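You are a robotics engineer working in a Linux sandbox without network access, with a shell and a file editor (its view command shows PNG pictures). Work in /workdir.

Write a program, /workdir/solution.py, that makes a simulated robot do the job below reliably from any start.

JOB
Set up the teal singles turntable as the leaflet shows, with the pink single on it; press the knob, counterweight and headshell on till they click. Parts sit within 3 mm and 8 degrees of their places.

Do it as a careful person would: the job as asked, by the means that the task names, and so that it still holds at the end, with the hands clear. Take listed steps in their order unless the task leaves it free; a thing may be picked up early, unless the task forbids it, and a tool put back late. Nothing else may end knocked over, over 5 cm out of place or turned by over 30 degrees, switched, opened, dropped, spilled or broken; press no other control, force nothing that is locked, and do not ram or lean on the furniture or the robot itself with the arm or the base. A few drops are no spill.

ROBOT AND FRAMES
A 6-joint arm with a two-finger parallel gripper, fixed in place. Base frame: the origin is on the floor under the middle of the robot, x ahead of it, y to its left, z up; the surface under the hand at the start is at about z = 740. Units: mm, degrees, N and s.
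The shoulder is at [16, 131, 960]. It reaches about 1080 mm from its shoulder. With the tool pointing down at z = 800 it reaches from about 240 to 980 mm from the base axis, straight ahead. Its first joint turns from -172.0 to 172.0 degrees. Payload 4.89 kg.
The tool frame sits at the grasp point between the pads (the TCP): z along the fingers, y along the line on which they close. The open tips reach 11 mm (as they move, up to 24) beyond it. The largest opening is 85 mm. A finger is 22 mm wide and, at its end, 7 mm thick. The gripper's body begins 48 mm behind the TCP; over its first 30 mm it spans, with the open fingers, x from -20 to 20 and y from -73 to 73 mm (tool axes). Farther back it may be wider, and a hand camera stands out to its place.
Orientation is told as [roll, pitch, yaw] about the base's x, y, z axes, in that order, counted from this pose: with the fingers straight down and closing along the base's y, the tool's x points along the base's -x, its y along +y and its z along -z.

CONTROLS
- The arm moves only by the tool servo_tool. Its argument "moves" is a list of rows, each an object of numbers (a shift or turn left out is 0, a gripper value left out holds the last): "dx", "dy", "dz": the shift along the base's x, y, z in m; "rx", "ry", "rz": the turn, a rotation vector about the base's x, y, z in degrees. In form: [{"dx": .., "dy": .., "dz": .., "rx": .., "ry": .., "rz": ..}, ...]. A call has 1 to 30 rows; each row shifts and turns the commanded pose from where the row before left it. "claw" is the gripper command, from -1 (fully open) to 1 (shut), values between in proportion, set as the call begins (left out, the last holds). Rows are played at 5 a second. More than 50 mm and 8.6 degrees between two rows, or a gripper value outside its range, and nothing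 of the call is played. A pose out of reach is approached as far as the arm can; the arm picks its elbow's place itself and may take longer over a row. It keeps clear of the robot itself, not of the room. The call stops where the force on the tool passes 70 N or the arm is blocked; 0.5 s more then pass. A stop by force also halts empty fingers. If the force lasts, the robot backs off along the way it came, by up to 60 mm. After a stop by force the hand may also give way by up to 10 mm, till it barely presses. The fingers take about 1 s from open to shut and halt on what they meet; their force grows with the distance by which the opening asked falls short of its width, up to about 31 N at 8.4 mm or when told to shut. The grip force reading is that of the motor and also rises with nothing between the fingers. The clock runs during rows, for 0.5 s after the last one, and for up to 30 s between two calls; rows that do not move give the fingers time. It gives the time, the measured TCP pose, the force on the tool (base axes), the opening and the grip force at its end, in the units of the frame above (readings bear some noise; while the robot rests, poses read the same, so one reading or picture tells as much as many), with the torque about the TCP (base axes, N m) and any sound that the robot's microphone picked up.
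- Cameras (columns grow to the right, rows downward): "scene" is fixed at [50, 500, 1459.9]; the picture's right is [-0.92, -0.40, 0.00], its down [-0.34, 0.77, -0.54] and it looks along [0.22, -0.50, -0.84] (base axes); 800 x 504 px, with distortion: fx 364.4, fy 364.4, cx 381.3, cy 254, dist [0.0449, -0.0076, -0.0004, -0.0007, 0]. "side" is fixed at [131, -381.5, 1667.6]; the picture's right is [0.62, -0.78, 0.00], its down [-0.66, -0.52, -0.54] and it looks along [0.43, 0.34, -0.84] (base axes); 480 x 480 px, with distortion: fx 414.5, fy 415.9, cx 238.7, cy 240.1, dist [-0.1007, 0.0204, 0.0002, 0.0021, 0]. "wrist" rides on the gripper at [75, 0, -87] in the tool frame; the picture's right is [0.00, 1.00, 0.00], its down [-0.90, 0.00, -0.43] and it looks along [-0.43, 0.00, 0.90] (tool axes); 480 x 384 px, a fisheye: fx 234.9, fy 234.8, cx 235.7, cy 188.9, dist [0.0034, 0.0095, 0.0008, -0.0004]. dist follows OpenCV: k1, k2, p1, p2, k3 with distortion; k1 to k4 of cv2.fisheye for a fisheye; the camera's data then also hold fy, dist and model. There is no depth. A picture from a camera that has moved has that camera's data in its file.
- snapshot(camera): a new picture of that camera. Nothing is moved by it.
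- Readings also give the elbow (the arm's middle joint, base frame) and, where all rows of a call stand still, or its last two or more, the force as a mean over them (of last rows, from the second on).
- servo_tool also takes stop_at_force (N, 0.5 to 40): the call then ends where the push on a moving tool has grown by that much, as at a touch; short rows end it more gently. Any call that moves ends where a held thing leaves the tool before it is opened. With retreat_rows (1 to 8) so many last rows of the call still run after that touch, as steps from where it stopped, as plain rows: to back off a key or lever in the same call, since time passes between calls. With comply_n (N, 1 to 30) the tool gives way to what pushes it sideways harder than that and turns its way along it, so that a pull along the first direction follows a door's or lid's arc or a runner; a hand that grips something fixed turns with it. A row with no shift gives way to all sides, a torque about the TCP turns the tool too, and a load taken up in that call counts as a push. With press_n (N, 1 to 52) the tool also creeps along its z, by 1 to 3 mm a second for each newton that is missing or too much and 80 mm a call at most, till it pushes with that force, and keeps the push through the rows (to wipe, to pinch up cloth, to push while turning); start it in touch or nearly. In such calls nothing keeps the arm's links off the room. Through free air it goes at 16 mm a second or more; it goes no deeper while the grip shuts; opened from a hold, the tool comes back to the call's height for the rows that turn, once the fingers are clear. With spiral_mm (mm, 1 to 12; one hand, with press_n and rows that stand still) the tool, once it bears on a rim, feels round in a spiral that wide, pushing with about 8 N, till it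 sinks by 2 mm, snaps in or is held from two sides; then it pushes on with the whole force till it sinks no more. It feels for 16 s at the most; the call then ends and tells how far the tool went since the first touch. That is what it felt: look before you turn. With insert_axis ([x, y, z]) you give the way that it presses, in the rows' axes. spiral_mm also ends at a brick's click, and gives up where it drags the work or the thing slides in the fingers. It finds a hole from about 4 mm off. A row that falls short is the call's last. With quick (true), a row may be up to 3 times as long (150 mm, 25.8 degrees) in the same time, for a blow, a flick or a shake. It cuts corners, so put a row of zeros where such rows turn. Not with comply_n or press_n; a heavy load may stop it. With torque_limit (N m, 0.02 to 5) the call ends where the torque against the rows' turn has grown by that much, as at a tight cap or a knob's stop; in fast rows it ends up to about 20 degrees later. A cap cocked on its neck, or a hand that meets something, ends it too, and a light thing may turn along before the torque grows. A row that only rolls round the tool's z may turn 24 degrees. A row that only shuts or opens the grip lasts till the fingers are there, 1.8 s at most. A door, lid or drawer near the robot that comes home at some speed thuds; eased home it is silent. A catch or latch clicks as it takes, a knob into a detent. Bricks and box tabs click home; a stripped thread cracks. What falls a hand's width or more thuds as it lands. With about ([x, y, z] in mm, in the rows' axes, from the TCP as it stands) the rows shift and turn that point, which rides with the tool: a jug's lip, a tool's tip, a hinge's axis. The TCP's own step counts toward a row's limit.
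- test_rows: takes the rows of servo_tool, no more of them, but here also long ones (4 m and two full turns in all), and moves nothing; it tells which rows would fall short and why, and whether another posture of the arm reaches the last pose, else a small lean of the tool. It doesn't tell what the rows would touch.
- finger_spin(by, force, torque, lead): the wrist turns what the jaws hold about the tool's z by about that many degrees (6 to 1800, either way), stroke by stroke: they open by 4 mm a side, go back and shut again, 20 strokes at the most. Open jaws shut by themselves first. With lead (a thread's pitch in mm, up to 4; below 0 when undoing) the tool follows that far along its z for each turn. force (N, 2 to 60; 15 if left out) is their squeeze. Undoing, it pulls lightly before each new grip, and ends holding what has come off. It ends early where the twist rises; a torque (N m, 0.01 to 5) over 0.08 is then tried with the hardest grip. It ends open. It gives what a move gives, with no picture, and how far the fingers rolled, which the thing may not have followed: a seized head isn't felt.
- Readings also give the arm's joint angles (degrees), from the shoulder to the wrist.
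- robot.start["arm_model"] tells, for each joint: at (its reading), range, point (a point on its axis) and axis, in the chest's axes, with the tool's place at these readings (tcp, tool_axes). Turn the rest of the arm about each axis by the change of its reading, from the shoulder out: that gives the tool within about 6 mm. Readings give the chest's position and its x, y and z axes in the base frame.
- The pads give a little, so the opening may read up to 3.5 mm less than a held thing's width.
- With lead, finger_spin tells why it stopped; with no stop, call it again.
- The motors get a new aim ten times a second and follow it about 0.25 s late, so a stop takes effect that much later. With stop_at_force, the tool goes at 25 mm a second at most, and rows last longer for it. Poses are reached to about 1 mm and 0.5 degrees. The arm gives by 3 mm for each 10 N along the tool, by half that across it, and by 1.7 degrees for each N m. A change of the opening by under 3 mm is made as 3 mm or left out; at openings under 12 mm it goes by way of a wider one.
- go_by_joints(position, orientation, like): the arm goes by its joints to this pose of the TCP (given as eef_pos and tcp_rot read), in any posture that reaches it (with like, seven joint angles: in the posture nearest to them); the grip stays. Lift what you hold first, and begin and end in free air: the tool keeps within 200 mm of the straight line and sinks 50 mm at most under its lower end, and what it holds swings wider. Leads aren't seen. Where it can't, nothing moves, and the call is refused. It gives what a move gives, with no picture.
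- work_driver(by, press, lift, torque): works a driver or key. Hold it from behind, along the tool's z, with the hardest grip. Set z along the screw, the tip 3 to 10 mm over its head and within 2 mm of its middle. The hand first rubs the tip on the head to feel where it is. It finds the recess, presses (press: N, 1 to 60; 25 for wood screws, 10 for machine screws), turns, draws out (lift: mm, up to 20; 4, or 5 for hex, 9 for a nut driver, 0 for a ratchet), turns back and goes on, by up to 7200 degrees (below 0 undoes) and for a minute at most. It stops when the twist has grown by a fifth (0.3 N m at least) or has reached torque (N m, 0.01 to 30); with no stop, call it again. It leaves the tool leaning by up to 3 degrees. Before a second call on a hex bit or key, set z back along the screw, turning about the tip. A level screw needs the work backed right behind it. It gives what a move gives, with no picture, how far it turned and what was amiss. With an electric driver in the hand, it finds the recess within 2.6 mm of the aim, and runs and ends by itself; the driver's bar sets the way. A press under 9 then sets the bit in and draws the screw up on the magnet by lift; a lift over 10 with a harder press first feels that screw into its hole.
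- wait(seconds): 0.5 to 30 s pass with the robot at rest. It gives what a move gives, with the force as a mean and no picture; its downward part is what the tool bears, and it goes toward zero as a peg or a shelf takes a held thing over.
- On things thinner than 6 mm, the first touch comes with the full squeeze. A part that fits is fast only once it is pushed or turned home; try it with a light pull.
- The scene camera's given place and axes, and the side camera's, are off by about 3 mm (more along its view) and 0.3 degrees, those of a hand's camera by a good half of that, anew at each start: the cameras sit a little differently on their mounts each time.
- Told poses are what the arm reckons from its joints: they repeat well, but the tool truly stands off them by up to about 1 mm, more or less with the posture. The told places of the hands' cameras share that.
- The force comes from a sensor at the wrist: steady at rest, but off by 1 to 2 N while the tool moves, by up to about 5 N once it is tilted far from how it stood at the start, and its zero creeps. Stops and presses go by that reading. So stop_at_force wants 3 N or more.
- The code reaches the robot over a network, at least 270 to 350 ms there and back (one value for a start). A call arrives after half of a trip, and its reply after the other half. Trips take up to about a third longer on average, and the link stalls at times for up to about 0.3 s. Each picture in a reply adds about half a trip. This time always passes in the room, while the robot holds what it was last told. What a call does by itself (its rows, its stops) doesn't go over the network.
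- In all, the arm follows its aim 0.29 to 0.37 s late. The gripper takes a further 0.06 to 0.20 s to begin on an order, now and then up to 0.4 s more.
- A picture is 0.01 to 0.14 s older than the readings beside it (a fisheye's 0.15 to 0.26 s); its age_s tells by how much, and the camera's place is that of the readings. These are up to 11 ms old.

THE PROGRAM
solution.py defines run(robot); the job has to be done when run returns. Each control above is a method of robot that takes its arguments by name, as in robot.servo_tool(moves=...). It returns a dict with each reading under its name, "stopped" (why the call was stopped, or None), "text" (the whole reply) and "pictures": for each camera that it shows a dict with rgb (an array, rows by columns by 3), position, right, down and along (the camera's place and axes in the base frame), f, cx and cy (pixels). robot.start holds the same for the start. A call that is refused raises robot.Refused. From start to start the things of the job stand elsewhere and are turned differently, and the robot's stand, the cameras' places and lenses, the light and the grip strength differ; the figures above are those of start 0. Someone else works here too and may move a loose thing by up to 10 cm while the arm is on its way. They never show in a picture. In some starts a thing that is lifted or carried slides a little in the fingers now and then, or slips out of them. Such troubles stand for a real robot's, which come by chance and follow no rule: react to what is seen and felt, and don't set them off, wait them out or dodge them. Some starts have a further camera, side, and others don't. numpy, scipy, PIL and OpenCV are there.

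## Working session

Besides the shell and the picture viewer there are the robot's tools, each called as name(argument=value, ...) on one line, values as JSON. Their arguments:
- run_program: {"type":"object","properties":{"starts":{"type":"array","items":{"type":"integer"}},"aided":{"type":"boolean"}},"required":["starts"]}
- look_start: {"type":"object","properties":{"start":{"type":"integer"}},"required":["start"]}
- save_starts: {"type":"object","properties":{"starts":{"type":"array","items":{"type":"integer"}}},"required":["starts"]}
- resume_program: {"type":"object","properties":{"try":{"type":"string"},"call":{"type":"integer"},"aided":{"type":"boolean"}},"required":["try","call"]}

Start 0 reads:
t: 0.0
eef_pos: [476.1, 282.5, 1085.1]
tcp_rot: [0.0, 0.0, 0.0]
wrist_force: [0.0, 0.0, 0.0]
wrist_torque: [0.0, 0.0, 0.0]
finger_gap: 85.3
grip_force: 0.1
joint angles: [18.7, -0.4, 0.0, 98.9, 98.5, 90.0, 18.7]
elbow: [55.0, 5.8, 1385.0]
chest position: [-0.1, 0.1, 960.0]
chest axes: [[1.0, 0.0, 0.0], [0.0, 1.0, 0.0], [0.0, 0.0, 1.0]]
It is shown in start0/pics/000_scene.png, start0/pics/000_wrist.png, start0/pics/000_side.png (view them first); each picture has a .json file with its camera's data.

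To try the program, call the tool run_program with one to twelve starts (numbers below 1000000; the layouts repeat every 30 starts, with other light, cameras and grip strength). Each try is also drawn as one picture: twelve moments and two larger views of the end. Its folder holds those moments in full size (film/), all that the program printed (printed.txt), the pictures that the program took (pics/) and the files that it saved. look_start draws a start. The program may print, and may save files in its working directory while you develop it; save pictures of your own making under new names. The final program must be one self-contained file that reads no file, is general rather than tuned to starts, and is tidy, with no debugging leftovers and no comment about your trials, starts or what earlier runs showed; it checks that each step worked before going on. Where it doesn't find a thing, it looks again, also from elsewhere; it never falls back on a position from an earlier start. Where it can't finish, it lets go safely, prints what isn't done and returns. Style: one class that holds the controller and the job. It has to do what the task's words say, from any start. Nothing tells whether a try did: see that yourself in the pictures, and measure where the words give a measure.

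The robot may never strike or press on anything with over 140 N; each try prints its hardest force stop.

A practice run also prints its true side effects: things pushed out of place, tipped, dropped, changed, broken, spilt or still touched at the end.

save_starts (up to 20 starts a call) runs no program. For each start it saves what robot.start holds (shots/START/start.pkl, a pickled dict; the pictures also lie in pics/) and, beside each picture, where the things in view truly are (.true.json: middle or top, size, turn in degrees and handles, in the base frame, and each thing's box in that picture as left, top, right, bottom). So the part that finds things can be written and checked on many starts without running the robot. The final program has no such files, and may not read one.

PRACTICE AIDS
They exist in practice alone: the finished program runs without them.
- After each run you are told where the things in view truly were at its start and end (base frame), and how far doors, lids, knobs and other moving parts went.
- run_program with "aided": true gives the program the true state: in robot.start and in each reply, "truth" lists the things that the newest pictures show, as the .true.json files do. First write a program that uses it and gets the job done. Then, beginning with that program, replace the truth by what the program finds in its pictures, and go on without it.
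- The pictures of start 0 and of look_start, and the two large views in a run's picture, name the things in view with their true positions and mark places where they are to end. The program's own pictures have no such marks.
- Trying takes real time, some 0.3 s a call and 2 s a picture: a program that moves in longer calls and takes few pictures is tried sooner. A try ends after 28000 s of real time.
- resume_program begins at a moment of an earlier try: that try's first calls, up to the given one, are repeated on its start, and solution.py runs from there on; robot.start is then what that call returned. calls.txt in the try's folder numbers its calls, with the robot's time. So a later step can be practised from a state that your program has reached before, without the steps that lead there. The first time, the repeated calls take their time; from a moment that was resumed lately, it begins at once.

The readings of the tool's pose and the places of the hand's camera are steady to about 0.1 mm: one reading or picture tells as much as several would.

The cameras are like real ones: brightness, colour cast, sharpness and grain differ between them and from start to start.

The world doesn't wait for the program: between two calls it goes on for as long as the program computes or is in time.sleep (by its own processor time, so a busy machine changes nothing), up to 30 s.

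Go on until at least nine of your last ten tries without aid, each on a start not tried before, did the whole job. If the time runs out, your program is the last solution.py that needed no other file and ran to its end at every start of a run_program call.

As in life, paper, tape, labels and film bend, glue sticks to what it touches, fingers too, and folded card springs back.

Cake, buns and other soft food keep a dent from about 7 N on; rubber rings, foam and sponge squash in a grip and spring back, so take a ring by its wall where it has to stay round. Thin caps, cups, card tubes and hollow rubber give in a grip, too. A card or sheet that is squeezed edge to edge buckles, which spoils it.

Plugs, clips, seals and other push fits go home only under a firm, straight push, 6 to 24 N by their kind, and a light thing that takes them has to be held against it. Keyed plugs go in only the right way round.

```bash
cd /workdir; ls -laR . | head -50; cat start0/pics/*.json; nproc; python3 -c "import cv2, scipy, numpy, sys; print(cv2.__version__, scipy.__version__, numpy.__version__, sys.version)"
```

```text
.:
total 16
drwxr-xr-x  4 agent agent 4096 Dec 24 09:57 .
drwxr-xr-x 22 root  root  4096 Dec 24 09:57 ..
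drwxr-xr-x  2 agent agent 4096 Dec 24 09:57 pics
drwxr-xr-x  3 agent agent 4096 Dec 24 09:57 start0

./pics:
total 8
drwxr-xr-x 2 agent agent 4096 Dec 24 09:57 .
drwxr-xr-x 4 agent agent 4096 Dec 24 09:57 ..

./start0:
total 12
drwxr-xr-x 3 agent agent 4096 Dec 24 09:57 .
drwxr-xr-x 4 agent agent 4096 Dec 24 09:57 ..
drwxr-xr-x 2 agent agent 4096 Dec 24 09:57 pics

./start0/pics:
total 1116
drwxr-xr-x 2 agent agent   4096 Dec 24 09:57 .
drwxr-xr-x 3 agent agent   4096 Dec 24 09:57 ..
-rw-r--r-- 1 agent agent    275 Jan  1  1970 000_scene.json
-rw-r--r-- 1 agent agent 524118 Jan  1  1970 000_scene.png
-rw-r--r-- 1 agent agent    274 Jan  1  1970 000_side.json
-rw-r--r-- 1 agent agent 349681 Jan  1  1970 000_side.png
-rw-r--r-- 1 agent agent    264 Jan  1  1970 000_wrist.json
-rw-r--r-- 1 agent agent 241719 Jan  1  1970 000_wrist.png
{"position": [50.0, 500.0, 1459.9], "right": [-0.9165, -0.3999, 0.0], "down": [-0.3355, 0.7688, -0.5444], "along": [0.2177, -0.499, -0.8388], "f": 364.4, "cx": 381.3, "cy": 254.0, "fy": 364.4, "dist": [0.0449, -0.0076, -0.0004, -0.0007, 0], "model": "radial", "age_s": 0.029}{"position": [131.0, -381.5, 1667.6], "right": [0.6232, -0.7821, 0.0], "down": [-0.6564, -0.523, -0.5437], "along": [0.4252, 0.3388, -0.8393], "f": 414.5, "cx": 238.7, "cy": 240.1, "fy": 415.9, "dist": [-0.1007, 0.0204, 0.0002, 0.0021, 0], "model": "radial", "age_s": 0.049}{"position": [400.7, 282.2, 1173.1], "right": [-0.0008, 1.0, 0.001], "down": [0.9028, 0.0002, 0.43], "along": [0.43, 0.0012, -0.9028], "f": 234.9, "cx": 235.7, "cy": 188.9, "fy": 234.8, "dist": [0.0034, 0.0095, 0.0008, -0.0004], "model": "fisheye", "age_s": 0.179}2
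4.12.0 1.16.1 2.3.5 3.13.15 (main, Aug  5 2026, 12:25:43) [GCC 15.3.0]
```

View /workdir/start0/pics/000_scene.png

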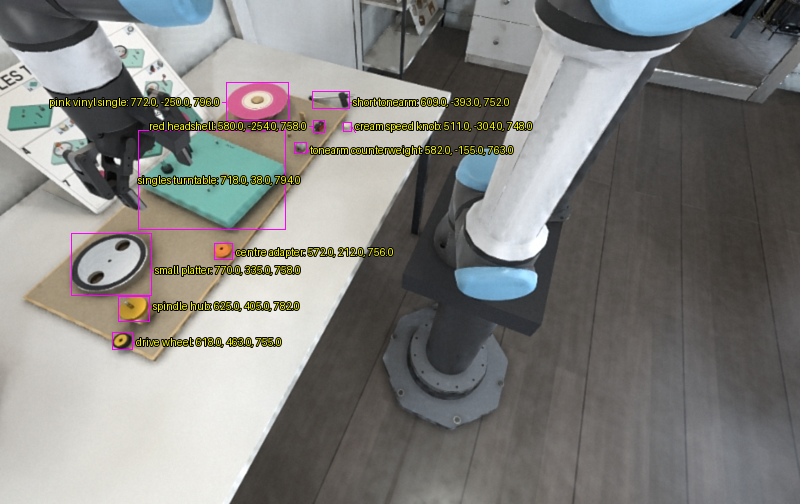

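View /workdir/start0/pics/000_wrist.png

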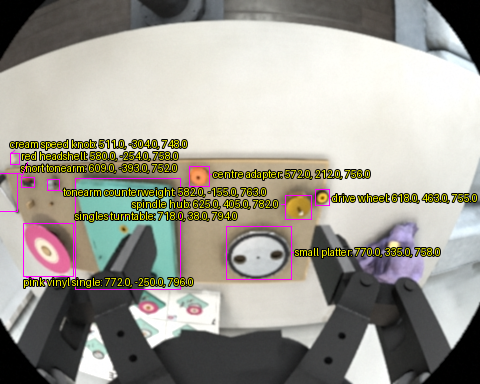

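View /workdir/start0/pics/000_side.png

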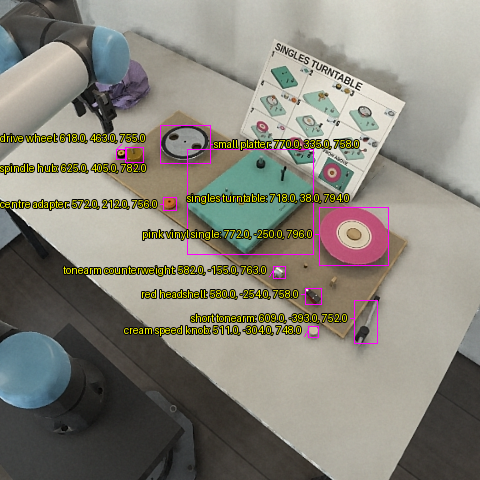

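save_starts(starts=[0,1,2,3,4,5,6,7,8,9,10,11,12,13,14,15,16,17,18,19])

```text
shots/0: start.pkl, pics/000_scene.true.json, pics/000_wrist.true.json, pics/000_side.true.json
shots/1: start.pkl, pics/000_scene.true.json, pics/000_wrist.true.json, pics/000_side.true.json
shots/2: start.pkl, pics/000_scene.true.json, pics/000_wrist.true.json, pics/000_side.true.json
shots/3: start.pkl, pics/000_scene.true.json, pics/000_wrist.true.json, pics/000_side.true.json
shots/4: start.pkl, pics/000_scene.true.json, pics/000_wrist.true.json, pics/000_side.true.json
shots/5: start.pkl, pics/000_scene.true.json, pics/000_wrist.true.json, pics/000_side.true.json
shots/6: start.pkl, pics/000_scene.true.json, pics/000_wrist.true.json, pics/000_side.true.json
shots/7: start.pkl, pics/000_scene.true.json, pics/000_wrist.true.json, pics/000_side.true.json
shots/8: start.pkl, pics/000_scene.true.json, pics/000_wrist.true.json, pics/000_side.true.json
shots/9: start.pkl, pics/000_scene.true.json, pics/000_wrist.true.json, pics/000_side.true.json
shots/10: start.pkl, pics/000_scene.true.json, pics/000_wrist.true.json, pics/000_side.true.json
shots/11: start.pkl, pics/000_scene.true.json, pics/000_wrist.true.json, pics/000_side.true.json
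shots/12: start.pkl, pics/000_scene.true.json, pics/000_wrist.true.json, pics/000_side.true.json
shots/13: start.pkl, pics/000_scene.true.json, pics/000_wrist.true.json, pics/000_side.true.json
shots/14: start.pkl, pics/000_scene.true.json, pics/000_wrist.true.json, pics/000_side.true.json
shots/15: start.pkl, pics/000_scene.true.json, pics/000_wrist.true.json, pics/000_side.true.json
shots/16: start.pkl, pics/000_scene.true.json, pics/000_wrist.true.json, pics/000_side.true.json
shots/17: start.pkl, pics/000_scene.true.json, pics/000_wrist.true.json, pics/000_side.true.json
shots/18: start.pkl, pics/000_scene.true.json, pics/000_wrist.true.json, pics/000_side.true.json
shots/19: start.pkl, pics/000_scene.true.json, pics/000_wrist.true.json, pics/000_side.true.json
```

look_start(start=1)

```text
t: 0.0
eef_pos: [531.7, 177.2, 1054.9]
tcp_rot: [0.0, 0.0, 0.1]
wrist_force: [0.0, 0.0, 0.0]
wrist_torque: [0.0, 0.0, 0.0]
finger_gap: 85.0
grip_force: 0.0
joint angles: [5.1, 0.5, 0.0, 102.5, 103.0, 90.0, 5.1]
elbow: [63.0, 7.1, 1385.2]
chest position: [0.1, 0.0, 960.0]
chest axes: [[1.0, 0.0, 0.0], [0.0, 1.0, 0.0], [0.0, 0.0, 1.0]]
pictures: runs/002_start1/pics/000_scene.png, runs/002_start1/pics/000_wrist.png, runs/002_start1/pics/000_side.png
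```

save_starts(starts=[20,21,22,23,24,25,26,27,28,29,30,31,32,33,34,35,36,37,38,39])

```text
shots/20: start.pkl, pics/000_scene.true.json, pics/000_wrist.true.json, pics/000_side.true.json
shots/21: start.pkl, pics/000_scene.true.json, pics/000_wrist.true.json, pics/000_side.true.json
shots/22: start.pkl, pics/000_scene.true.json, pics/000_wrist.true.json, pics/000_side.true.json
shots/23: start.pkl, pics/000_scene.true.json, pics/000_wrist.true.json, pics/000_side.true.json
shots/24: start.pkl, pics/000_scene.true.json, pics/000_wrist.true.json, pics/000_side.true.json
shots/25: start.pkl, pics/000_scene.true.json, pics/000_wrist.true.json, pics/000_side.true.json
shots/26: start.pkl, pics/000_scene.true.json, pics/000_wrist.true.json, pics/000_side.true.json
shots/27: start.pkl, pics/000_scene.true.json, pics/000_wrist.true.json, pics/000_side.true.json
shots/28: start.pkl, pics/000_scene.true.json, pics/000_wrist.true.json, pics/000_side.true.json
shots/29: start.pkl, pics/000_scene.true.json, pics/000_wrist.true.json, pics/000_side.true.json
shots/30: start.pkl, pics/000_scene.true.json, pics/000_wrist.true.json, pics/000_side.true.json
shots/31: start.pkl, pics/000_scene.true.json, pics/000_wrist.true.json, pics/000_side.true.json
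shots/32: start.pkl, pics/000_scene.true.json, pics/000_wrist.true.json, pics/000_side.true.json
shots/33: start.pkl, pics/000_scene.true.json, pics/000_wrist.true.json, pics/000_side.true.json
shots/34: start.pkl, pics/000_scene.true.json, pics/000_wrist.true.json, pics/000_side.true.json
shots/35: start.pkl, pics/000_scene.true.json, pics/000_wrist.true.json, pics/000_side.true.json
shots/36: start.pkl, pics/000_scene.true.json, pics/000_wrist.true.json, pics/000_side.true.json
shots/37: start.pkl, pics/000_scene.true.json, pics/000_wrist.true.json, pics/000_side.true.json
shots/38: start.pkl, pics/000_scene.true.json, pics/000_wrist.true.json, pics/000_side.true.json
shots/39: start.pkl, pics/000_scene.true.json, pics/000_wrist.true.json, pics/000_side.true.json
```

```bash
cd /workdir; ls -R shots/0 runs; cat shots/0/pics/000_side.true.json; echo; python3 -c "
import pickle
s=pickle.load(open('shots/0/start.pkl','rb'))
for k,v in s.items():
    if k=='pictures':
        for c,p in v.items(): print(c,{a:(b if a!='rgb' else b.shape) for a,b in p.items()})
    else: print(k,repr(v))
"
```

```text
runs:
002_start1

runs/002_start1:
pics

runs/002_start1/pics:
000_scene.json
000_scene.png
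000_side.json
000_side.png
000_wrist.json
000_wrist.png

shots/0:
pics
start.pkl

shots/0/pics:
000_scene.json
000_scene.png
000_scene.true.json
000_side.json
000_side.png
000_side.true.json
000_wrist.json
000_wrist.png
000_wrist.true.json
{"time_s": 0.0, "things": [{"name": "singles turntable", "centre": [718.0, 38.0, 794.0], "size": [280.0, 220.0, 88.0], "yaw": -5.0, "tilt": 0, "foot_top_z": [750.0, 838.0], "box": [187, 149, 313, 254]}, {"name": "spindle hub", "centre": [625.0, 405.0, 782.0], "size": [50.0, 50.0, 57.0], "yaw": -90.0, "tilt": 0, "foot_top_z": [754.0, 811.0], "box": [125, 147, 143, 162]}, {"name": "drive wheel", "centre": [618.0, 463.0, 755.0], "size": [30.0, 30.0, 10.0], "yaw": -141.0, "tilt": 0, "foot_top_z": [750.0, 760.0], "box": [116, 149, 126, 159]}, {"name": "small platter", "centre": [770.0, 335.0, 758.0], "size": [150.0, 150.0, 16.0], "yaw": -82.0, "tilt": 0, "foot_top_z": [750.0, 766.0], "box": [160, 125, 210, 163]}, {"name": "centre adapter", "centre": [572.0, 212.0, 756.0], "size": [37.0, 37.0, 13.0], "yaw": -32.0, "tilt": 0, "foot_top_z": [750.0, 763.0], "box": [163, 197, 176, 210]}, {"name": "pink vinyl single", "centre": [772.0, -250.0, 796.0], "size": [175.0, 175.0, 2.0], "yaw": -90.0, "tilt": 0, "foot_top_z": [795.0, 797.0], "box": [319, 207, 388, 265]}, {"name": "short tonearm", "centre": [609.0, -393.0, 752.0], "size": [22.0, 124.0, 40.0], "yaw": 98.0, "tilt": 13, "foot_top_z": [718.0, 786.0], "box": [354, 300, 377, 343]}, {"name": "red headshell", "centre": [580.0, -254.0, 758.0], "size": [16.0, 17.0, 44.0], "yaw": -10.0, "tilt": 90, "foot_top_z": [750.0, 767.0], "box": [305, 288, 321, 304]}, {"name": "tonearm counterweight", "centre": [582.0, -155.0, 763.0], "size": [26.0, 26.0, 18.0], "yaw": 0.0, "tilt": 90, "foot_top_z": [750.0, 776.0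], "box": [273, 266, 285, 278]}, {"name": "cream speed knob", "centre": [511.0, -304.0, 748.0], "size": [22.0, 22.0, 16.0], "yaw": -46.0, "tilt": 0, "foot_top_z": [740.0, 756.0], "box": [308, 326, 318, 337]}]}
stopped None
text 't: 0.0\neef_pos: [476.1, 282.5, 1085.1]\ntcp_rot: [0.0, 0.0, 0.0]\nwrist_force: [0.0, 0.0, 0.0]\nwrist_torque: [0.0, 0.0, 0.0]\nfinger_gap: 85.3\ngrip_force: 0.1\njoint angles: [18.7, -0.4, 0.0, 98.9, 98.5, 90.0, 18.7]\nelbow: [55.0, 5.8, 1385.0]\nchest position: [-0.1, 0.1, 960.0]\nchest axes: [[1.0, 0.0, 0.0], [0.0, 1.0, 0.0], [0.0, 0.0, 1.0]]'
t 0.0
eef_pos [476.1, 282.5, 1085.1]
tcp_rot [0.0, 0.0, 0.0]
wrist_force [0.0, 0.0, 0.0]
wrist_torque [0.0, 0.0, 0.0]
finger_gap 85.3
grip_force 0.1
joint angles [18.7, -0.4, 0.0, 98.9, 98.5, 90.0, 18.7]
elbow [55.0, 5.8, 1385.0]
chest position [-0.1, 0.1, 960.0]
chest axes [[1.0, 0.0, 0.0], [0.0, 1.0, 0.0], [0.0, 0.0, 1.0]]
scene {'position': array([  50. ,  500. , 1459.9]), 'right': array([-0.9165, -0.3999,  0.    ]), 'down': array([-0.3355,  0.7688, -0.5444]), 'along': array([ 0.2177, -0.499 , -0.8388]), 'f': 364.4, 'cx': 381.3, 'cy': 254.0, 'fy': 364.4, 'dist': array([ 0.0449, -0.0076, -0.0004, -0.0007,  0.    ]), 'model': 'radial', 'age_s': 0.029, 'rgb': (504, 800, 3)}
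wrist {'position': array([ 400.7,  282.2, 1173.1]), 'right': array([-8.e-04,  1.e+00,  1.e-03]), 'down': array([9.028e-01, 2.000e-04, 4.300e-01]), 'along': array([ 0.43  ,  0.0012, -0.9028]), 'f': 234.9, 'cx': 235.7, 'cy': 188.9, 'fy': 234.8, 'dist': array([ 0.0034,  0.0095,  0.0008, -0.0004]), 'model': 'fisheye', 'age_s': 0.179, 'rgb': (384, 480, 3)}
side {'position': array([ 131. , -381.5, 1667.6]), 'right': array([ 0.6232, -0.7821,  0.    ]), 'down': array([-0.6564, -0.523 , -0.5437]), 'along': array([ 0.4252,  0.3388, -0.8393]), 'f': 414.5, 'cx': 238.7, 'cy': 240.1, 'fy': 415.9, 'dist': array([-0.1007,  0.0204,  0.0002,  0.0021,  0.    ]), 'model': 'radial', 'age_s': 0.049, 'rgb': (480, 480, 3)}
arm_model {'at': [18.72, -0.4, 0.0, 98.89, 98.45, 89.99, 18.7], 'range': [[-170.0, 170.0], [-95.0, 112.0], [0.0, 0.0], [2.0, 164.0], [-66.0, 273.0], [-170.0, 170.0], [-175.0, 175.0]], 'point': [[60.0, 0.0, 0.0], [15.7, 130.7, 0.0], [15.7, 130.7, 0.0], [54.9, 5.7, 425.0], [422.1, 130.1, 367.2], [381.4, 250.4, 367.2], [476.0, 282.5, 267.1]], 'axis': [[0.0, 0.0, 1.0], [-0.3209, 0.9471, 0.0], [0.0, 0.0, 0.0], [-0.3209, 0.9471, 0.0], [0.3209, -0.9471, 0.0], [-0.9471, -0.3209, 0.0005], [-0.0005, 0.0, -1.0]], 'slides': [False, False, False, False, False, False, False], 'tcp': [476.0, 282.5, 125.1], 'tool_axes': [[-1.0, -0.0003, 0.0005], [-0.0003, 1.0, 0.0], [-0.0005, 0.0, -1.0]]}
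```

View /workdir/runs/002_start1/pics/000_side.png

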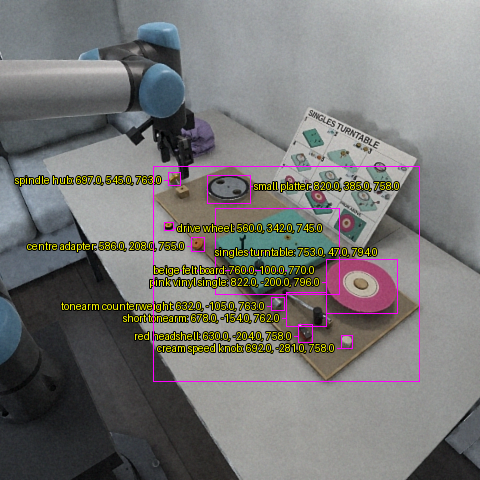

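```bash
cd /workdir; cat > tab.py <<'E'
import json,glob,pickle
T={}
for s in range(40):
    d={}
    for f in glob.glob(f'shots/{s}/pics/*.true.json'):
        for t in json.load(open(f))['things']: d[t['name']]=t
    T[s]=d
names=sorted({n for d in T.values() for n in d})
print(names)
for n in names:
    print(n)
    for s in range(30):
        t=T[s].get(n)
        if t: print('  ',s,[int(x) for x in t['centre']],[int(x) for x in t['size']],t['yaw'],t['tilt'],t['foot_top_z'],{k:v for k,v in t.items() if k not in('name','centre','size','yaw','tilt','foot_top_z','box')} or '')
E
python3 tab.py
```

```text
['beige felt board', 'centre adapter', 'cream speed knob', 'drive wheel', 'pink vinyl single', 'red headshell', 'short tonearm', 'singles turntable', 'small platter', 'spindle hub', 'tonearm counterweight']
beige felt board
   1 [760, 100, 770] [840, 340, 60] -90.0 0 [740.0, 800.0] 
   3 [760, -50, 770] [840, 340, 60] -90.0 0 [740.0, 800.0] 
   7 [810, 0, 770] [840, 340, 60] -90.0 0 [740.0, 800.0] 
   12 [660, 50, 770] [840, 340, 60] -90.0 0 [740.0, 800.0] 
   14 [860, 0, 770] [840, 340, 60] -90.0 0 [740.0, 800.0] 
   19 [810, 100, 770] [840, 340, 60] -90.0 0 [740.0, 800.0] 
   20 [810, -100, 770] [840, 340, 60] -90.0 0 [740.0, 800.0] 
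   22 [710, 0, 770] [840, 340, 60] -90.0 0 [740.0, 800.0] 
   23 [710, 0, 770] [840, 340, 60] -90.0 0 [740.0, 800.0] 
   25 [810, 50, 770] [840, 340, 60] -90.0 0 [740.0, 800.0] 
centre adapter
   0 [572, 212, 756] [37, 37, 13] -32.0 0 [750.0, 763.0] 
   1 [586, 208, 755] [37, 37, 13] 58.0 31 [736.0, 774.0] 
   2 [747, 246, 756] [37, 37, 13] -112.0 0 [750.0, 763.0] 
   3 [646, 180, 756] [37, 37, 13] -179.0 0 [750.0, 763.0] 
   4 [597, 280, 756] [37, 37, 13] -32.0 0 [750.0, 763.0] 
   5 [529, 66, 753] [37, 37, 13] -43.0 21 [737.0, 768.0] 
   6 [617, 244, 756] [37, 37, 13] 36.0 0 [750.0, 763.0] 
   7 [626, 54, 752] [37, 37, 13] 138.0 19 [737.0, 767.0] 
   8 [550, 160, 756] [37, 37, 13] -171.0 0 [750.0, 763.0] 
   9 [583, 160, 754] [37, 37, 13] 126.0 26 [737.0, 771.0] 
   10 [601, 182, 756] [37, 37, 13] -169.0 0 [750.0, 763.0] 
   11 [535, 150, 756] [37, 37, 13] -16.0 0 [750.0, 763.0] 
   12 [586, 341, 756] [37, 37, 13] 126.0 0 [750.0, 763.0] 
   13 [671, 142, 756] [37, 37, 13] -103.0 0 [750.0, 763.0] 
   14 [691, 123, 756] [37, 37, 13] -24.0 0 [750.0, 763.0] 
   15 [733, 238, 756] [37, 37, 13] -107.0 0 [750.0, 763.0] 
   16 [543, -45, 756] [37, 37, 13] 65.0 0 [750.0, 763.0] 
   17 [523, 249, 756] [37, 37, 13] -11.0 0 [750.0, 763.0] 
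   18 [635, 57, 755] [37, 37, 13] 129.0 29 [736.0, 773.0] 
   19 [722, 328, 756] [37, 37, 13] 71.0 0 [750.0, 763.0] 
   20 [733, 74, 756] [37, 37, 13] 101.0 0 [750.0, 763.0] 
   21 [586, 304, 755] [37, 37, 13] 117.0 30 [737.0, 774.0] 
   22 [551, 234, 756] [37, 37, 13] 48.0 0 [750.0, 763.0] 
   23 [561, 212, 756] [37, 37, 13] -142.0 0 [750.0, 763.0] 
   24 [662, 119, 756] [37, 37, 13] -173.0 0 [750.0, 763.0] 
   25 [635, 224, 755] [37, 37, 13] 136.0 28 [736.0, 773.0] 
   26 [611, 143, 756] [37, 37, 13] 87.0 0 [750.0, 763.0] 
   27 [528, 274, 753] [37, 37, 13] 99.0 21 [739.0, 766.0] 
   28 [687, 88, 756] [37, 37, 13] 33.0 0 [750.0, 763.0] 
   29 [578, 147, 756] [37, 37, 13] -150.0 0 [750.0, 763.0] 
cream speed knob
   0 [511, -304, 748] [22, 22, 16] -46.0 0 [740.0, 756.0] 
   1 [692, -281, 758] [22, 22, 16] 41.0 0 [750.0, 766.0] 
   2 [677, -185, 748] [22, 22, 16] 140.0 0 [740.0, 756.0] 
   3 [566, -322, 748] [22, 22, 16] 94.0 0 [740.0, 756.0] 
   4 [684, -352, 758] [22, 22, 16] -16.0 0 [750.0, 766.0] 
   5 [515, -184, 748] [22, 22, 16] -121.0 0 [740.0, 756.0] 
   6 [659, -360, 758] [22, 22, 16] -55.0 0 [750.0, 766.0] 
   7 [721, -456, 748] [22, 22, 16] -96.0 0 [740.0, 756.0] 
   8 [624, -141, 758] [22, 22, 16] -48.0 0 [750.0, 766.0] 
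   9 [709, -493, 748] [22, 22, 16] 42.0 0 [740.0, 756.0] 
   10 [580, -378, 753] [22, 22, 16] 52.0 36 [737.0, 769.0] 
   11 [465, -282, 748] [22, 22, 16] -93.0 0 [740.0, 756.0] 
   12 [565, -333, 758] [22, 22, 16] 59.0 0 [750.0, 766.0] 
   13 [577, -449, 748] [22, 22, 16] -45.0 0 [740.0, 756.0] 
   14 [675, -242, 748] [22, 22, 16] -127.0 0 [740.0, 756.0] 
   15 [674, -363, 748] [22, 22, 16] 116.0 0 [740.0, 756.0] 
   16 [552, -484, 748] [22, 22, 16] -83.0 0 [740.0, 756.0] 
   17 [535, -380, 753] [22, 22, 16] -72.0 33 [739.0, 767.0] 
   18 [745, -538, 748] [22, 22, 16] -16.0 0 [740.0, 756.0] 
   19 [629, -223, 753] [22, 22, 16] 150.0 32 [738.0, 767.0] 
   20 [700, -552, 748] [22, 22, 16] 39.0 0 [740.0, 756.0] 
   21 [580, -230, 753] [22, 22, 16] 61.0 34 [737.0, 768.0] 
   22 [579, -247, 758] [22, 22, 16] -21.0 0 [750.0, 766.0] 
   23 [521, -377, 748] [22, 22, 16] -108.0 0 [740.0, 756.0] 
   24 [616, -277, 751] [22, 22, 16] -89.0 90 [736.0, 766.0] 
   25 [631, -266, 753] [22, 22, 16] 11.0 38 [739.0, 767.0] 
   26 [579, -399, 753] [22, 22, 16] -44.0 33 [738.0, 768.0] 
   27 [518, -269, 748] [22, 22, 16] 39.0 0 [740.0, 756.0] 
   28 [742, -392, 748] [22, 22, 16] 159.0 0 [740.0, 756.0] 
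   29 [517, -360, 751] [22, 22, 16] 90.0 90 [735.0, 766.0] 
drive wheel
   0 [618, 463, 755] [30, 30, 10] -141.0 0 [750.0, 760.0] 
   1 [560, 342, 745] [30, 30, 10] -80.0 0 [740.0, 750.0] 
   2 [719, 322, 755] [30, 30, 10] -175.0 0 [750.0, 760.0] 
   3 [570, 214, 745] [30, 30, 10] -174.0 0 [740.0, 750.0] 
   4 [665, 330, 755] [30, 30, 10] -90.0 0 [750.0, 760.0] 
   5 [544, 414, 755] [30, 30, 10] -34.0 0 [750.0, 760.0] 
   6 [613, 431, 755] [30, 30, 10] 47.0 0 [750.0, 760.0] 
   7 [664, 300, 755] [30, 30, 10] 10.0 0 [750.0, 760.0] 
   8 [571, 422, 755] [30, 30, 10] 48.0 0 [750.0, 760.0] 
   9 [641, 358, 755] [30, 30, 10] -179.0 0 [750.0, 760.0] 
   10 [643, 419, 755] [30, 30, 10] -46.0 0 [750.0, 760.0] 
   11 [513, 305, 755] [30, 30, 10] 26.0 0 [750.0, 760.0] 
   12 [486, 364, 753] [30, 30, 10] 67.0 39 [737.0, 770.0] 
   13 [606, 239, 755] [30, 30, 10] 125.0 0 [750.0, 760.0] 
   14 [681, 278, 751] [30, 30, 10] -120.0 26 [738.0, 764.0] 
   15 [630, 354, 745] [30, 30, 10] -92.0 0 [740.0, 750.0] 
   16 [543, 340, 755] [30, 30, 10] -64.0 0 [750.0, 760.0] 
   17 [532, 346, 755] [30, 30, 10] -13.0 0 [750.0, 760.0] 
   18 [632, 176, 751] [30, 30, 10] -112.0 27 [738.0, 765.0] 
   19 [635, 439, 753] [30, 30, 10] -133.0 37 [736.0, 770.0] 
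   20 [613, 187, 745] [30, 30, 10] 140.0 0 [740.0, 750.0] 
   21 [586, 387, 753] [30, 30, 10] -111.0 37 [737.0, 769.0] 
   22 [615, 280, 755] [30, 30, 10] -90.0 0 [750.0, 760.0] 
   23 [542, 376, 755] [30, 30, 10] -15.0 0 [750.0, 760.0] 
   24 [714, 426, 752] [30, 30, 10] -8.0 33 [739.0, 766.0] 
   25 [659, 391, 755] [30, 30, 10] -67.0 0 [750.0, 760.0] 
   26 [611, 293, 755] [30, 30, 10] 75.0 0 [750.0, 760.0] 
   27 [550, 435, 755] [30, 30, 10] 24.0 0 [750.0, 760.0] 
   28 [717, 358, 755] [30, 30, 10] 173.0 0 [750.0, 760.0] 
   29 [557, 224, 755] [30, 30, 10] 179.0 0 [750.0, 760.0] 
pink vinyl single
   0 [772, -250, 796] [175, 175, 2] -90.0 0 [795.0, 797.0] 
   1 [822, -200, 796] [175, 175, 2] -90.0 0 [795.0, 797.0] 
   2 [922, -250, 796] [175, 175, 2] -90.0 0 [795.0, 797.0] 
   3 [822, -350, 796] [175, 175, 2] -90.0 0 [795.0, 797.0] 
   4 [822, -250, 796] [175, 175, 2] -90.0 0 [795.0, 797.0] 
   5 [772, -250, 796] [175, 175, 2] -90.0 0 [795.0, 797.0] 
   6 [822, -248, 796] [175, 175, 2] -90.0 0 [795.0, 797.0] 
   7 [872, -300, 796] [175, 175, 2] -90.0 0 [795.0, 797.0] 
   8 [770, -203, 796] [175, 175, 2] -90.0 0 [795.0, 797.0] 
   9 [822, -350, 796] [175, 175, 2] -90.0 0 [795.0, 797.0] 
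   10 [822, -300, 796] [175, 175, 2] -90.0 0 [795.0, 797.0] 
   11 [722, -350, 796] [175, 175, 2] -90.0 0 [795.0, 797.0] 
   12 [722, -250, 796] [175, 175, 2] -90.0 0 [795.0, 797.0] 
   13 [822, -400, 796] [175, 175, 2] -90.0 0 [794.0, 798.0] 
   14 [922, -300, 796] [175, 175, 2] -90.0 0 [795.0, 797.0] 
   15 [922, -250, 796] [175, 175, 2] -90.0 0 [795.0, 797.0] 
   16 [772, -350, 796] [175, 175, 2] -90.0 0 [795.0, 797.0] 
   17 [722, -250, 796] [175, 175, 2] -90.0 0 [795.0, 797.0] 
   18 [872, -400, 796] [175, 175, 2] -90.0 0 [795.0, 797.0] 
   19 [872, -200, 796] [175, 175, 2] -90.0 0 [795.0, 797.0] 
   20 [872, -400, 796] [175, 175, 2] -90.0 0 [795.0, 797.0] 
   21 [822, -200, 796] [175, 175, 2] -90.0 0 [795.0, 797.0] 
   22 [772, -300, 796] [175, 175, 2] -90.0 0 [795.0, 797.0] 
   23 [772, -300, 796] [175, 175, 2] -90.0 0 [795.0, 797.0] 
   24 [872, -300, 796] [175, 175, 2] -90.0 0 [795.0, 797.0] 
   25 [872, -250, 796] [175, 175, 2] -90.0 0 [795.0, 797.0] 
   26 [822, -350, 796] [175, 175, 2] -90.0 0 [795.0, 797.0] 
   27 [772, -250, 796] [175, 175, 2] -90.0 0 [795.0, 797.0] 
   28 [910, -257, 796] [175, 175, 2] -90.0 0 [795.0, 797.0] 
   29 [765, -350, 796] [175, 175, 2] -90.0 0 [795.0, 797.0] 
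red headshell
   0 [580, -254, 758] [16, 17, 44] -10.0 90 [750.0, 767.0] 
   1 [630, -204, 758] [16, 17, 44] -10.0 90 [750.0, 767.0] 
   2 [730, -254, 758] [16, 17, 44] -10.0 90 [750.0, 767.0] 
   3 [630, -354, 758] [16, 17, 44] -10.0 90 [750.0, 767.0] 
   4 [630, -254, 758] [16, 17, 44] -10.0 90 [750.0, 767.0] 
   5 [580, -254, 758] [16, 17, 44] -10.0 90 [750.0, 767.0] 
   6 [630, -252, 758] [16, 17, 44] -10.0 90 [750.0, 767.0] 
   7 [680, -304, 758] [16, 17, 44] -10.0 90 [750.0, 767.0] 
   8 [577, -206, 758] [16, 17, 44] -10.0 90 [750.0, 767.0] 
   9 [630, -354, 758] [16, 17, 44] -10.0 90 [750.0, 767.0] 
   10 [630, -304, 758] [16, 17, 44] -10.0 90 [750.0, 767.0] 
   11 [530, -354, 758] [16, 17, 44] -10.0 90 [750.0, 767.0] 
   12 [530, -254, 758] [16, 17, 44] -10.0 90 [750.0, 767.0] 
   13 [630, -404, 758] [16, 17, 44] -10.0 90 [750.0, 767.0] 
   14 [730, -304, 758] [16, 17, 44] -10.0 90 [750.0, 767.0] 
   15 [730, -254, 758] [16, 17, 44] -10.0 90 [750.0, 767.0] 
   16 [580, -354, 758] [16, 17, 44] -10.0 90 [750.0, 767.0] 
   17 [530, -254, 758] [16, 17, 44] -10.0 90 [750.0, 767.0] 
   18 [680, -404, 758] [16, 17, 44] -10.0 90 [750.0, 767.0] 
   19 [680, -204, 758] [16, 17, 44] -10.0 90 [750.0, 767.0] 
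   20 [680, -404, 758] [16, 17, 44] -10.0 90 [750.0, 767.0] 
   21 [630, -204, 758] [16, 17, 44] -10.0 90 [750.0, 767.0] 
   22 [580, -304, 758] [16, 17, 44] -10.0 90 [750.0, 767.0] 
   23 [580, -304, 758] [16, 17, 44] -10.0 90 [750.0, 767.0] 
   24 [680, -304, 758] [16, 17, 44] -10.0 90 [750.0, 767.0] 
   25 [680, -254, 758] [16, 17, 44] -10.0 90 [750.0, 767.0] 
   26 [630, -354, 758] [16, 17, 44] -10.0 90 [750.0, 767.0] 
   27 [580, -254, 758] [16, 17, 44] -10.0 90 [750.0, 767.0] 
   28 [718, -260, 758] [16, 17, 44] -10.0 90 [750.0, 767.0] 
   29 [572, -353, 758] [16, 17, 44] -10.0 90 [750.0, 767.0] 
short tonearm
   0 [609, -393, 752] [22, 124, 40] 98.0 13 [718.0, 786.0] 
   1 [678, -154, 762] [22, 124, 40] -177.0 13 [728.0, 796.0] 
   2 [730, -393, 759] [22, 124, 40] 15.0 19 [720.0, 798.0] 
   3 [692, -337, 770] [22, 124, 40] 0.0 0 [750.0, 790.0] 
   4 [692, -237, 770] [22, 124, 40] 0.0 0 [750.0, 790.0] 
   5 [652, -300, 762] [22, 124, 40] 156.0 13 [728.0, 796.0] 
   6 [676, -201, 771] [22, 124, 40] 5.0 1 [750.0, 792.0] 
   7 [742, -287, 770] [22, 124, 40] 0.0 0 [750.0, 790.0] 
   8 [644, -352, 749] [22, 124, 40] 1.0 90 [736.0, 763.0] 
   9 [692, -337, 770] [22, 124, 40] 0.0 0 [750.0, 790.0] 
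   10 [683, -456, 749] [22, 124, 40] -17.0 90 [736.0, 763.0] 
   11 [580, -341, 764] [22, 124, 40] 171.0 11 [732.0, 795.0] 
   12 [594, -167, 762] [22, 124, 40] -177.0 13 [728.0, 796.0] 
   13 [676, -344, 762] [22, 124, 40] -93.0 13 [729.0, 796.0] 
   14 [796, -465, 757] [22, 124, 40] 0.0 17 [720.0, 794.0] 
   15 [772, -386, 749] [22, 124, 40] -7.0 90 [736.0, 763.0] 
   16 [513, -332, 749] [22, 124, 40] -85.0 90 [736.0, 763.0] 
   17 [619, -372, 755] [22, 124, 40] 165.0 8 [727.0, 784.0] 
   18 [642, -581, 752] [22, 124, 40] -65.0 13 [718.0, 786.0] 
   19 [742, -187, 770] [22, 124, 40] 0.0 0 [750.0, 790.0] 
   20 [776, -527, 759] [22, 124, 40] 21.0 19 [720.0, 798.0] 
   21 [594, -135, 762] [22, 124, 40] 0.0 13 [728.0, 796.0] 
   22 [686, -474, 752] [22, 124, 40] 42.0 13 [718.0, 786.0] 
   23 [506, -446, 752] [22, 124, 40] -99.0 13 [718.0, 786.0] 
   24 [775, -441, 752] [22, 124, 40] 101.0 13 [718.0, 786.0] 
   25 [626, -411, 752] [22, 124, 40] 4.0 13 [718.0, 786.0] 
   26 [710, -335, 762] [22, 124, 40] -177.0 13 [728.0, 796.0] 
   27 [647, -209, 762] [22, 124, 40] 176.0 13 [728.0, 796.0] 
   28 [609, -378, 752] [22, 124, 40] -69.0 13 [718.0, 786.0] 
   29 [635, -336, 770] [22, 124, 40] 0.0 0 [750.0, 790.0] 
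singles turntable
   0 [718, 38, 794] [280, 220, 88] -5.0 0 [750.0, 838.0] 
   1 [753, 47, 794] [280, 220, 88] 177.0 0 [750.0, 838.0] 
   2 [840, 50, 794] [280, 220, 88] -90.0 0 [750.0, 838.0] 
   3 [738, -84, 794] [280, 220, 88] 91.0 0 [750.0, 838.0] 
   4 [773, 78, 794] [280, 220, 88] 95.0 0 [750.0, 838.0] 
   5 [742, 24, 794] [280, 220, 88] -98.0 0 [750.0, 838.0] 
   6 [740, 52, 794] [280, 220, 88] -90.0 0 [750.0, 838.0] 
   7 [824, -26, 794] [280, 220, 88] 175.0 0 [750.0, 838.0] 
   8 [713, 132, 794] [280, 220, 88] 89.0 0 [750.0, 838.0] 
   9 [740, -50, 794] [280, 220, 88] -90.0 0 [750.0, 838.0] 
   10 [770, -13, 794] [280, 220, 88] 102.0 0 [750.0, 838.0] 
   11 [640, -50, 794] [280, 220, 88] -90.0 0 [750.0, 838.0] 
   12 [640, 50, 794] [280, 220, 88] -90.0 0 [750.0, 838.0] 
   13 [769, -90, 794] [280, 220, 88] 107.0 0 [750.0, 838.0] 
   14 [840, 0, 794] [280, 220, 88] -90.0 0 [750.0, 838.0] 
   15 [840, 50, 794] [280, 220, 88] -90.0 0 [750.0, 838.0] 
   16 [698, -79, 794] [280, 220, 88] 90.0 0 [750.0, 838.0] 
   17 [640, 50, 794] [280, 220, 88] -90.0 0 [750.0, 838.0] 
   18 [830, -69, 794] [280, 220, 88] 174.0 0 [750.0, 838.0] 
   19 [813, 114, 794] [280, 220, 88] -93.0 0 [750.0, 838.0] 
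   20 [790, -100, 794] [280, 220, 88] -90.0 0 [750.0, 838.0] 
   21 [740, 100, 794] [280, 220, 88] -90.0 0 [750.0, 838.0] 
   22 [731, 26, 794] [280, 220, 88] -99.0 0 [750.0, 838.0] 
   23 [735, -56, 794] [280, 220, 88] -89.0 0 [750.0, 838.0] 
   24 [795, -53, 794] [280, 220, 88] -2.0 0 [750.0, 838.0] 
   25 [790, 50, 794] [280, 220, 88] -90.0 0 [750.0, 838.0] 
   26 [767, -23, 794] [280, 220, 88] -179.0 0 [750.0, 838.0] 
   27 [703, 45, 794] [280, 220, 88] 151.0 0 [750.0, 838.0] 
   28 [886, 43, 794] [280, 220, 88] 84.0 0 [750.0, 838.0] 
   29 [685, -50, 794] [280, 220, 88] -90.0 0 [750.0, 838.0] 
small platter
   0 [770, 335, 758] [150, 150, 16] -82.0 0 [750.0, 766.0] 
   1 [820, 385, 758] [150, 150, 16] -82.0 0 [750.0, 766.0] 
   2 [920, 335, 758] [150, 150, 16] -82.0 0 [750.0, 766.0] 
   3 [820, 235, 758] [150, 150, 16] -82.0 0 [750.0, 766.0] 
   4 [820, 335, 758] [150, 150, 16] -82.0 0 [750.0, 766.0] 
   5 [770, 335, 758] [150, 150, 16] -82.0 0 [750.0, 766.0] 
   6 [819, 337, 758] [150, 150, 16] -82.0 0 [750.0, 766.0] 
   7 [870, 285, 758] [150, 150, 16] -82.0 0 [750.0, 766.0] 
   8 [770, 382, 758] [150, 150, 16] -82.0 0 [750.0, 766.0] 
   9 [820, 235, 758] [150, 150, 16] -82.0 0 [750.0, 766.0] 
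   10 [820, 285, 758] [150, 150, 16] -82.0 0 [750.0, 766.0] 
   11 [720, 235, 758] [150, 150, 16] -82.0 0 [750.0, 766.0] 
   12 [720, 335, 758] [150, 150, 16] -82.0 0 [750.0, 766.0] 
   13 [820, 185, 758] [150, 150, 16] -82.0 0 [750.0, 766.0] 
   14 [920, 285, 758] [150, 150, 16] -82.0 0 [750.0, 766.0] 
   15 [920, 335, 758] [150, 150, 16] -82.0 0 [750.0, 766.0] 
   16 [770, 235, 758] [150, 150, 16] -82.0 0 [750.0, 766.0] 
   17 [720, 335, 758] [150, 150, 16] -82.0 0 [750.0, 766.0] 
   18 [870, 185, 758] [150, 150, 16] -82.0 0 [750.0, 766.0] 
   19 [870, 385, 758] [150, 150, 16] -82.0 0 [750.0, 766.0] 
   20 [870, 185, 758] [150, 150, 16] -82.0 0 [750.0, 766.0] 
   21 [820, 385, 758] [150, 150, 16] -82.0 0 [750.0, 766.0] 
   22 [770, 285, 758] [150, 150, 16] -82.0 0 [750.0, 766.0] 
   23 [770, 285, 758] [150, 150, 16] -82.0 0 [750.0, 766.0] 
   24 [870, 285, 758] [150, 150, 16] -82.0 0 [750.0, 766.0] 
   25 [870, 335, 758] [150, 150, 16] -82.0 0 [750.0, 766.0] 
   26 [820, 235, 758] [150, 150, 16] -82.0 0 [750.0, 766.0] 
   27 [770, 335, 758] [150, 150, 16] -82.0 0 [750.0, 766.0] 
   28 [913, 328, 758] [150, 150, 16] -82.0 0 [750.0, 766.0] 
   29 [768, 235, 758] [150, 150, 16] -82.0 0 [750.0, 766.0] 
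spindle hub
   0 [625, 405, 782] [50, 50, 57] -90.0 0 [754.0, 811.0] 
   1 [697, 545, 763] [50, 50, 57] -15.0 59 [720.0, 807.0] 
   2 [775, 405, 782] [50, 50, 57] -90.0 0 [754.0, 811.0] 
   3 [675, 305, 782] [50, 50, 57] -90.0 0 [754.0, 811.0] 
   4 [671, 451, 778] [50, 50, 57] -149.0 0 [750.0, 807.0] 
   5 [622, 495, 763] [50, 50, 57] 4.0 59 [724.0, 803.0] 
   6 [684, 452, 771] [50, 50, 57] -78.0 47 [731.0, 812.0] 
   7 [748, 428, 768] [50, 50, 57] 133.0 0 [740.0, 797.0] 
   8 [624, 524, 768] [50, 50, 57] -133.0 0 [740.0, 797.0] 
   9 [675, 305, 782] [50, 50, 57] -90.0 0 [754.0, 811.0] 
   10 [675, 355, 782] [50, 50, 57] -90.0 0 [754.0, 811.0] 
   11 [586, 354, 771] [50, 50, 57] -16.0 47 [727.0, 815.0] 
   12 [589, 457, 778] [50, 50, 57] -5.0 0 [750.0, 807.0] 
   13 [675, 255, 782] [50, 50, 57] -90.0 0 [754.0, 811.0] 
   14 [788, 403, 778] [50, 50, 57] 135.0 0 [750.0, 807.0] 
   15 [777, 505, 761] [50, 50, 57] -102.0 136 [721.0, 802.0] 
   16 [625, 305, 782] [50, 50, 57] -90.0 0 [754.0, 811.0] 
   17 [586, 452, 771] [50, 50, 57] 128.0 47 [727.0, 815.0] 
   18 [739, 301, 771] [50, 50, 57] -71.0 47 [731.0, 812.0] 
   19 [725, 455, 782] [50, 50, 57] -90.0 0 [754.0, 811.0] 
   20 [725, 255, 782] [50, 50, 57] -90.0 0 [754.0, 811.0] 
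   21 [676, 543, 761] [50, 50, 57] 125.0 47 [717.0, 805.0] 
   22 [624, 425, 768] [50, 50, 57] -172.0 0 [740.0, 797.0] 
   23 [631, 404, 778] [50, 50, 57] 47.0 0 [750.0, 807.0] 
   24 [725, 355, 782] [50, 50, 57] -90.0 0 [754.0, 811.0] 
   25 [728, 452, 771] [50, 50, 57] 15.0 47 [727.0, 815.0] 
   26 [681, 354, 771] [50, 50, 57] 20.0 47 [727.0, 815.0] 
   27 [625, 405, 782] [50, 50, 57] -90.0 0 [754.0, 811.0] 
   28 [809, 472, 768] [50, 50, 57] 93.0 0 [740.0, 797.0] 
   29 [632, 368, 778] [50, 50, 57] -11.0 0 [750.0, 807.0] 
tonearm counterweight
   0 [582, -155, 763] [26, 26, 18] 0.0 90 [750.0, 776.0] 
   1 [632, -105, 763] [26, 26, 18] 0.0 90 [750.0, 776.0] 
   2 [732, -155, 763] [26, 26, 18] 0.0 90 [750.0, 776.0] 
   3 [632, -255, 763] [26, 26, 18] 0.0 90 [750.0, 776.0] 
   4 [632, -155, 763] [26, 26, 18] 0.0 90 [750.0, 776.0] 
   5 [582, -155, 763] [26, 26, 18] 0.0 90 [750.0, 776.0] 
   6 [632, -153, 763] [26, 26, 18] 0.0 90 [750.0, 776.0] 
   7 [682, -205, 763] [26, 26, 18] 0.0 90 [750.0, 776.0] 
   8 [580, -107, 763] [26, 26, 18] 0.0 90 [750.0, 776.0] 
   9 [632, -255, 763] [26, 26, 18] 0.0 90 [750.0, 776.0] 
   10 [632, -205, 763] [26, 26, 18] 0.0 90 [750.0, 776.0] 
   11 [532, -255, 763] [26, 26, 18] 0.0 90 [750.0, 776.0] 
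   12 [532, -155, 763] [26, 26, 18] 0.0 90 [750.0, 776.0] 
   13 [632, -305, 763] [26, 26, 18] 0.0 90 [750.0, 776.0] 
   14 [732, -205, 763] [26, 26, 18] 0.0 90 [750.0, 776.0] 
   15 [732, -155, 763] [26, 26, 18] 0.0 90 [750.0, 776.0] 
   16 [582, -255, 763] [26, 26, 18] 0.0 90 [750.0, 776.0] 
   17 [532, -155, 763] [26, 26, 18] 0.0 90 [750.0, 776.0] 
   18 [682, -305, 763] [26, 26, 18] 0.0 90 [750.0, 776.0] 
   19 [682, -105, 763] [26, 26, 18] 0.0 90 [750.0, 776.0] 
   20 [682, -305, 763] [26, 26, 18] 0.0 90 [750.0, 776.0] 
   21 [632, -105, 763] [26, 26, 18] 0.0 90 [750.0, 776.0] 
   22 [582, -205, 763] [26, 26, 18] 0.0 90 [750.0, 776.0] 
   23 [582, -205, 763] [26, 26, 18] 0.0 90 [750.0, 776.0] 
   24 [682, -205, 763] [26, 26, 18] 0.0 90 [750.0, 776.0] 
   25 [682, -155, 763] [26, 26, 18] 0.0 90 [750.0, 776.0] 
   26 [632, -255, 763] [26, 26, 18] 0.0 90 [750.0, 776.0] 
   27 [582, -155, 763] [26, 26, 18] 0.0 90 [750.0, 776.0] 
   28 [721, -161, 763] [26, 26, 18] 0.0 90 [750.0, 776.0] 
   29 [575, -254, 763] [26, 26, 18] 0.0 90 [750.0, 776.0] 
```

```bash
cd /workdir; mkdir -p v; cat > up.py <<'E'
import sys,cv2
f,o=sys.argv[1:3]; im=cv2.imread(f)
if len(sys.argv)>4:
    x0,y0,x1,y1=map(int,sys.argv[4:8]); im=im[y0:y1,x0:x1]
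s=float(sys.argv[3]); cv2.imwrite(o,cv2.resize(im,None,fx=s,fy=s,interpolation=cv2.INTER_CUBIC))
E
python3 up.py shots/0/pics/000_side.png v/a.png 4 100 30 420 360; python3 up.py shots/9/pics/000_side.png v/b.png 3; ls shots/*/pics/*side.png | wc -l; ls shots/*/pics/*side.png | tr '\n' ' '
```

```text
40
shots/0/pics/000_side.png shots/1/pics/000_side.png shots/10/pics/000_side.png shots/11/pics/000_side.png shots/12/pics/000_side.png shots/13/pics/000_side.png shots/14/pics/000_side.png shots/15/pics/000_side.png shots/16/pics/000_side.png shots/17/pics/000_side.png shots/18/pics/000_side.png shots/19/pics/000_side.png shots/2/pics/000_side.png shots/20/pics/000_side.png shots/21/pics/000_side.png shots/22/pics/000_side.png shots/23/pics/000_side.png shots/24/pics/000_side.png shots/25/pics/000_side.png shots/26/pics/000_side.png shots/27/pics/000_side.png shots/28/pics/000_side.png shots/29/pics/000_side.png shots/3/pics/000_side.png shots/30/pics/000_side.png shots/31/pics/000_side.png shots/32/pics/000_side.png shots/33/pics/000_side.png shots/34/pics/000_side.png shots/35/pics/000_side.png shots/36/pics/000_side.png shots/37/pics/000_side.png shots/38/pics/000_side.png shots/39/pics/000_side.png shots/4/pics/000_side.png shots/5/pics/000_side.png shots/6/pics/000_side.png shots/7/pics/000_side.png shots/8/pics/000_side.png shots/9/pics/000_side.png 
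```

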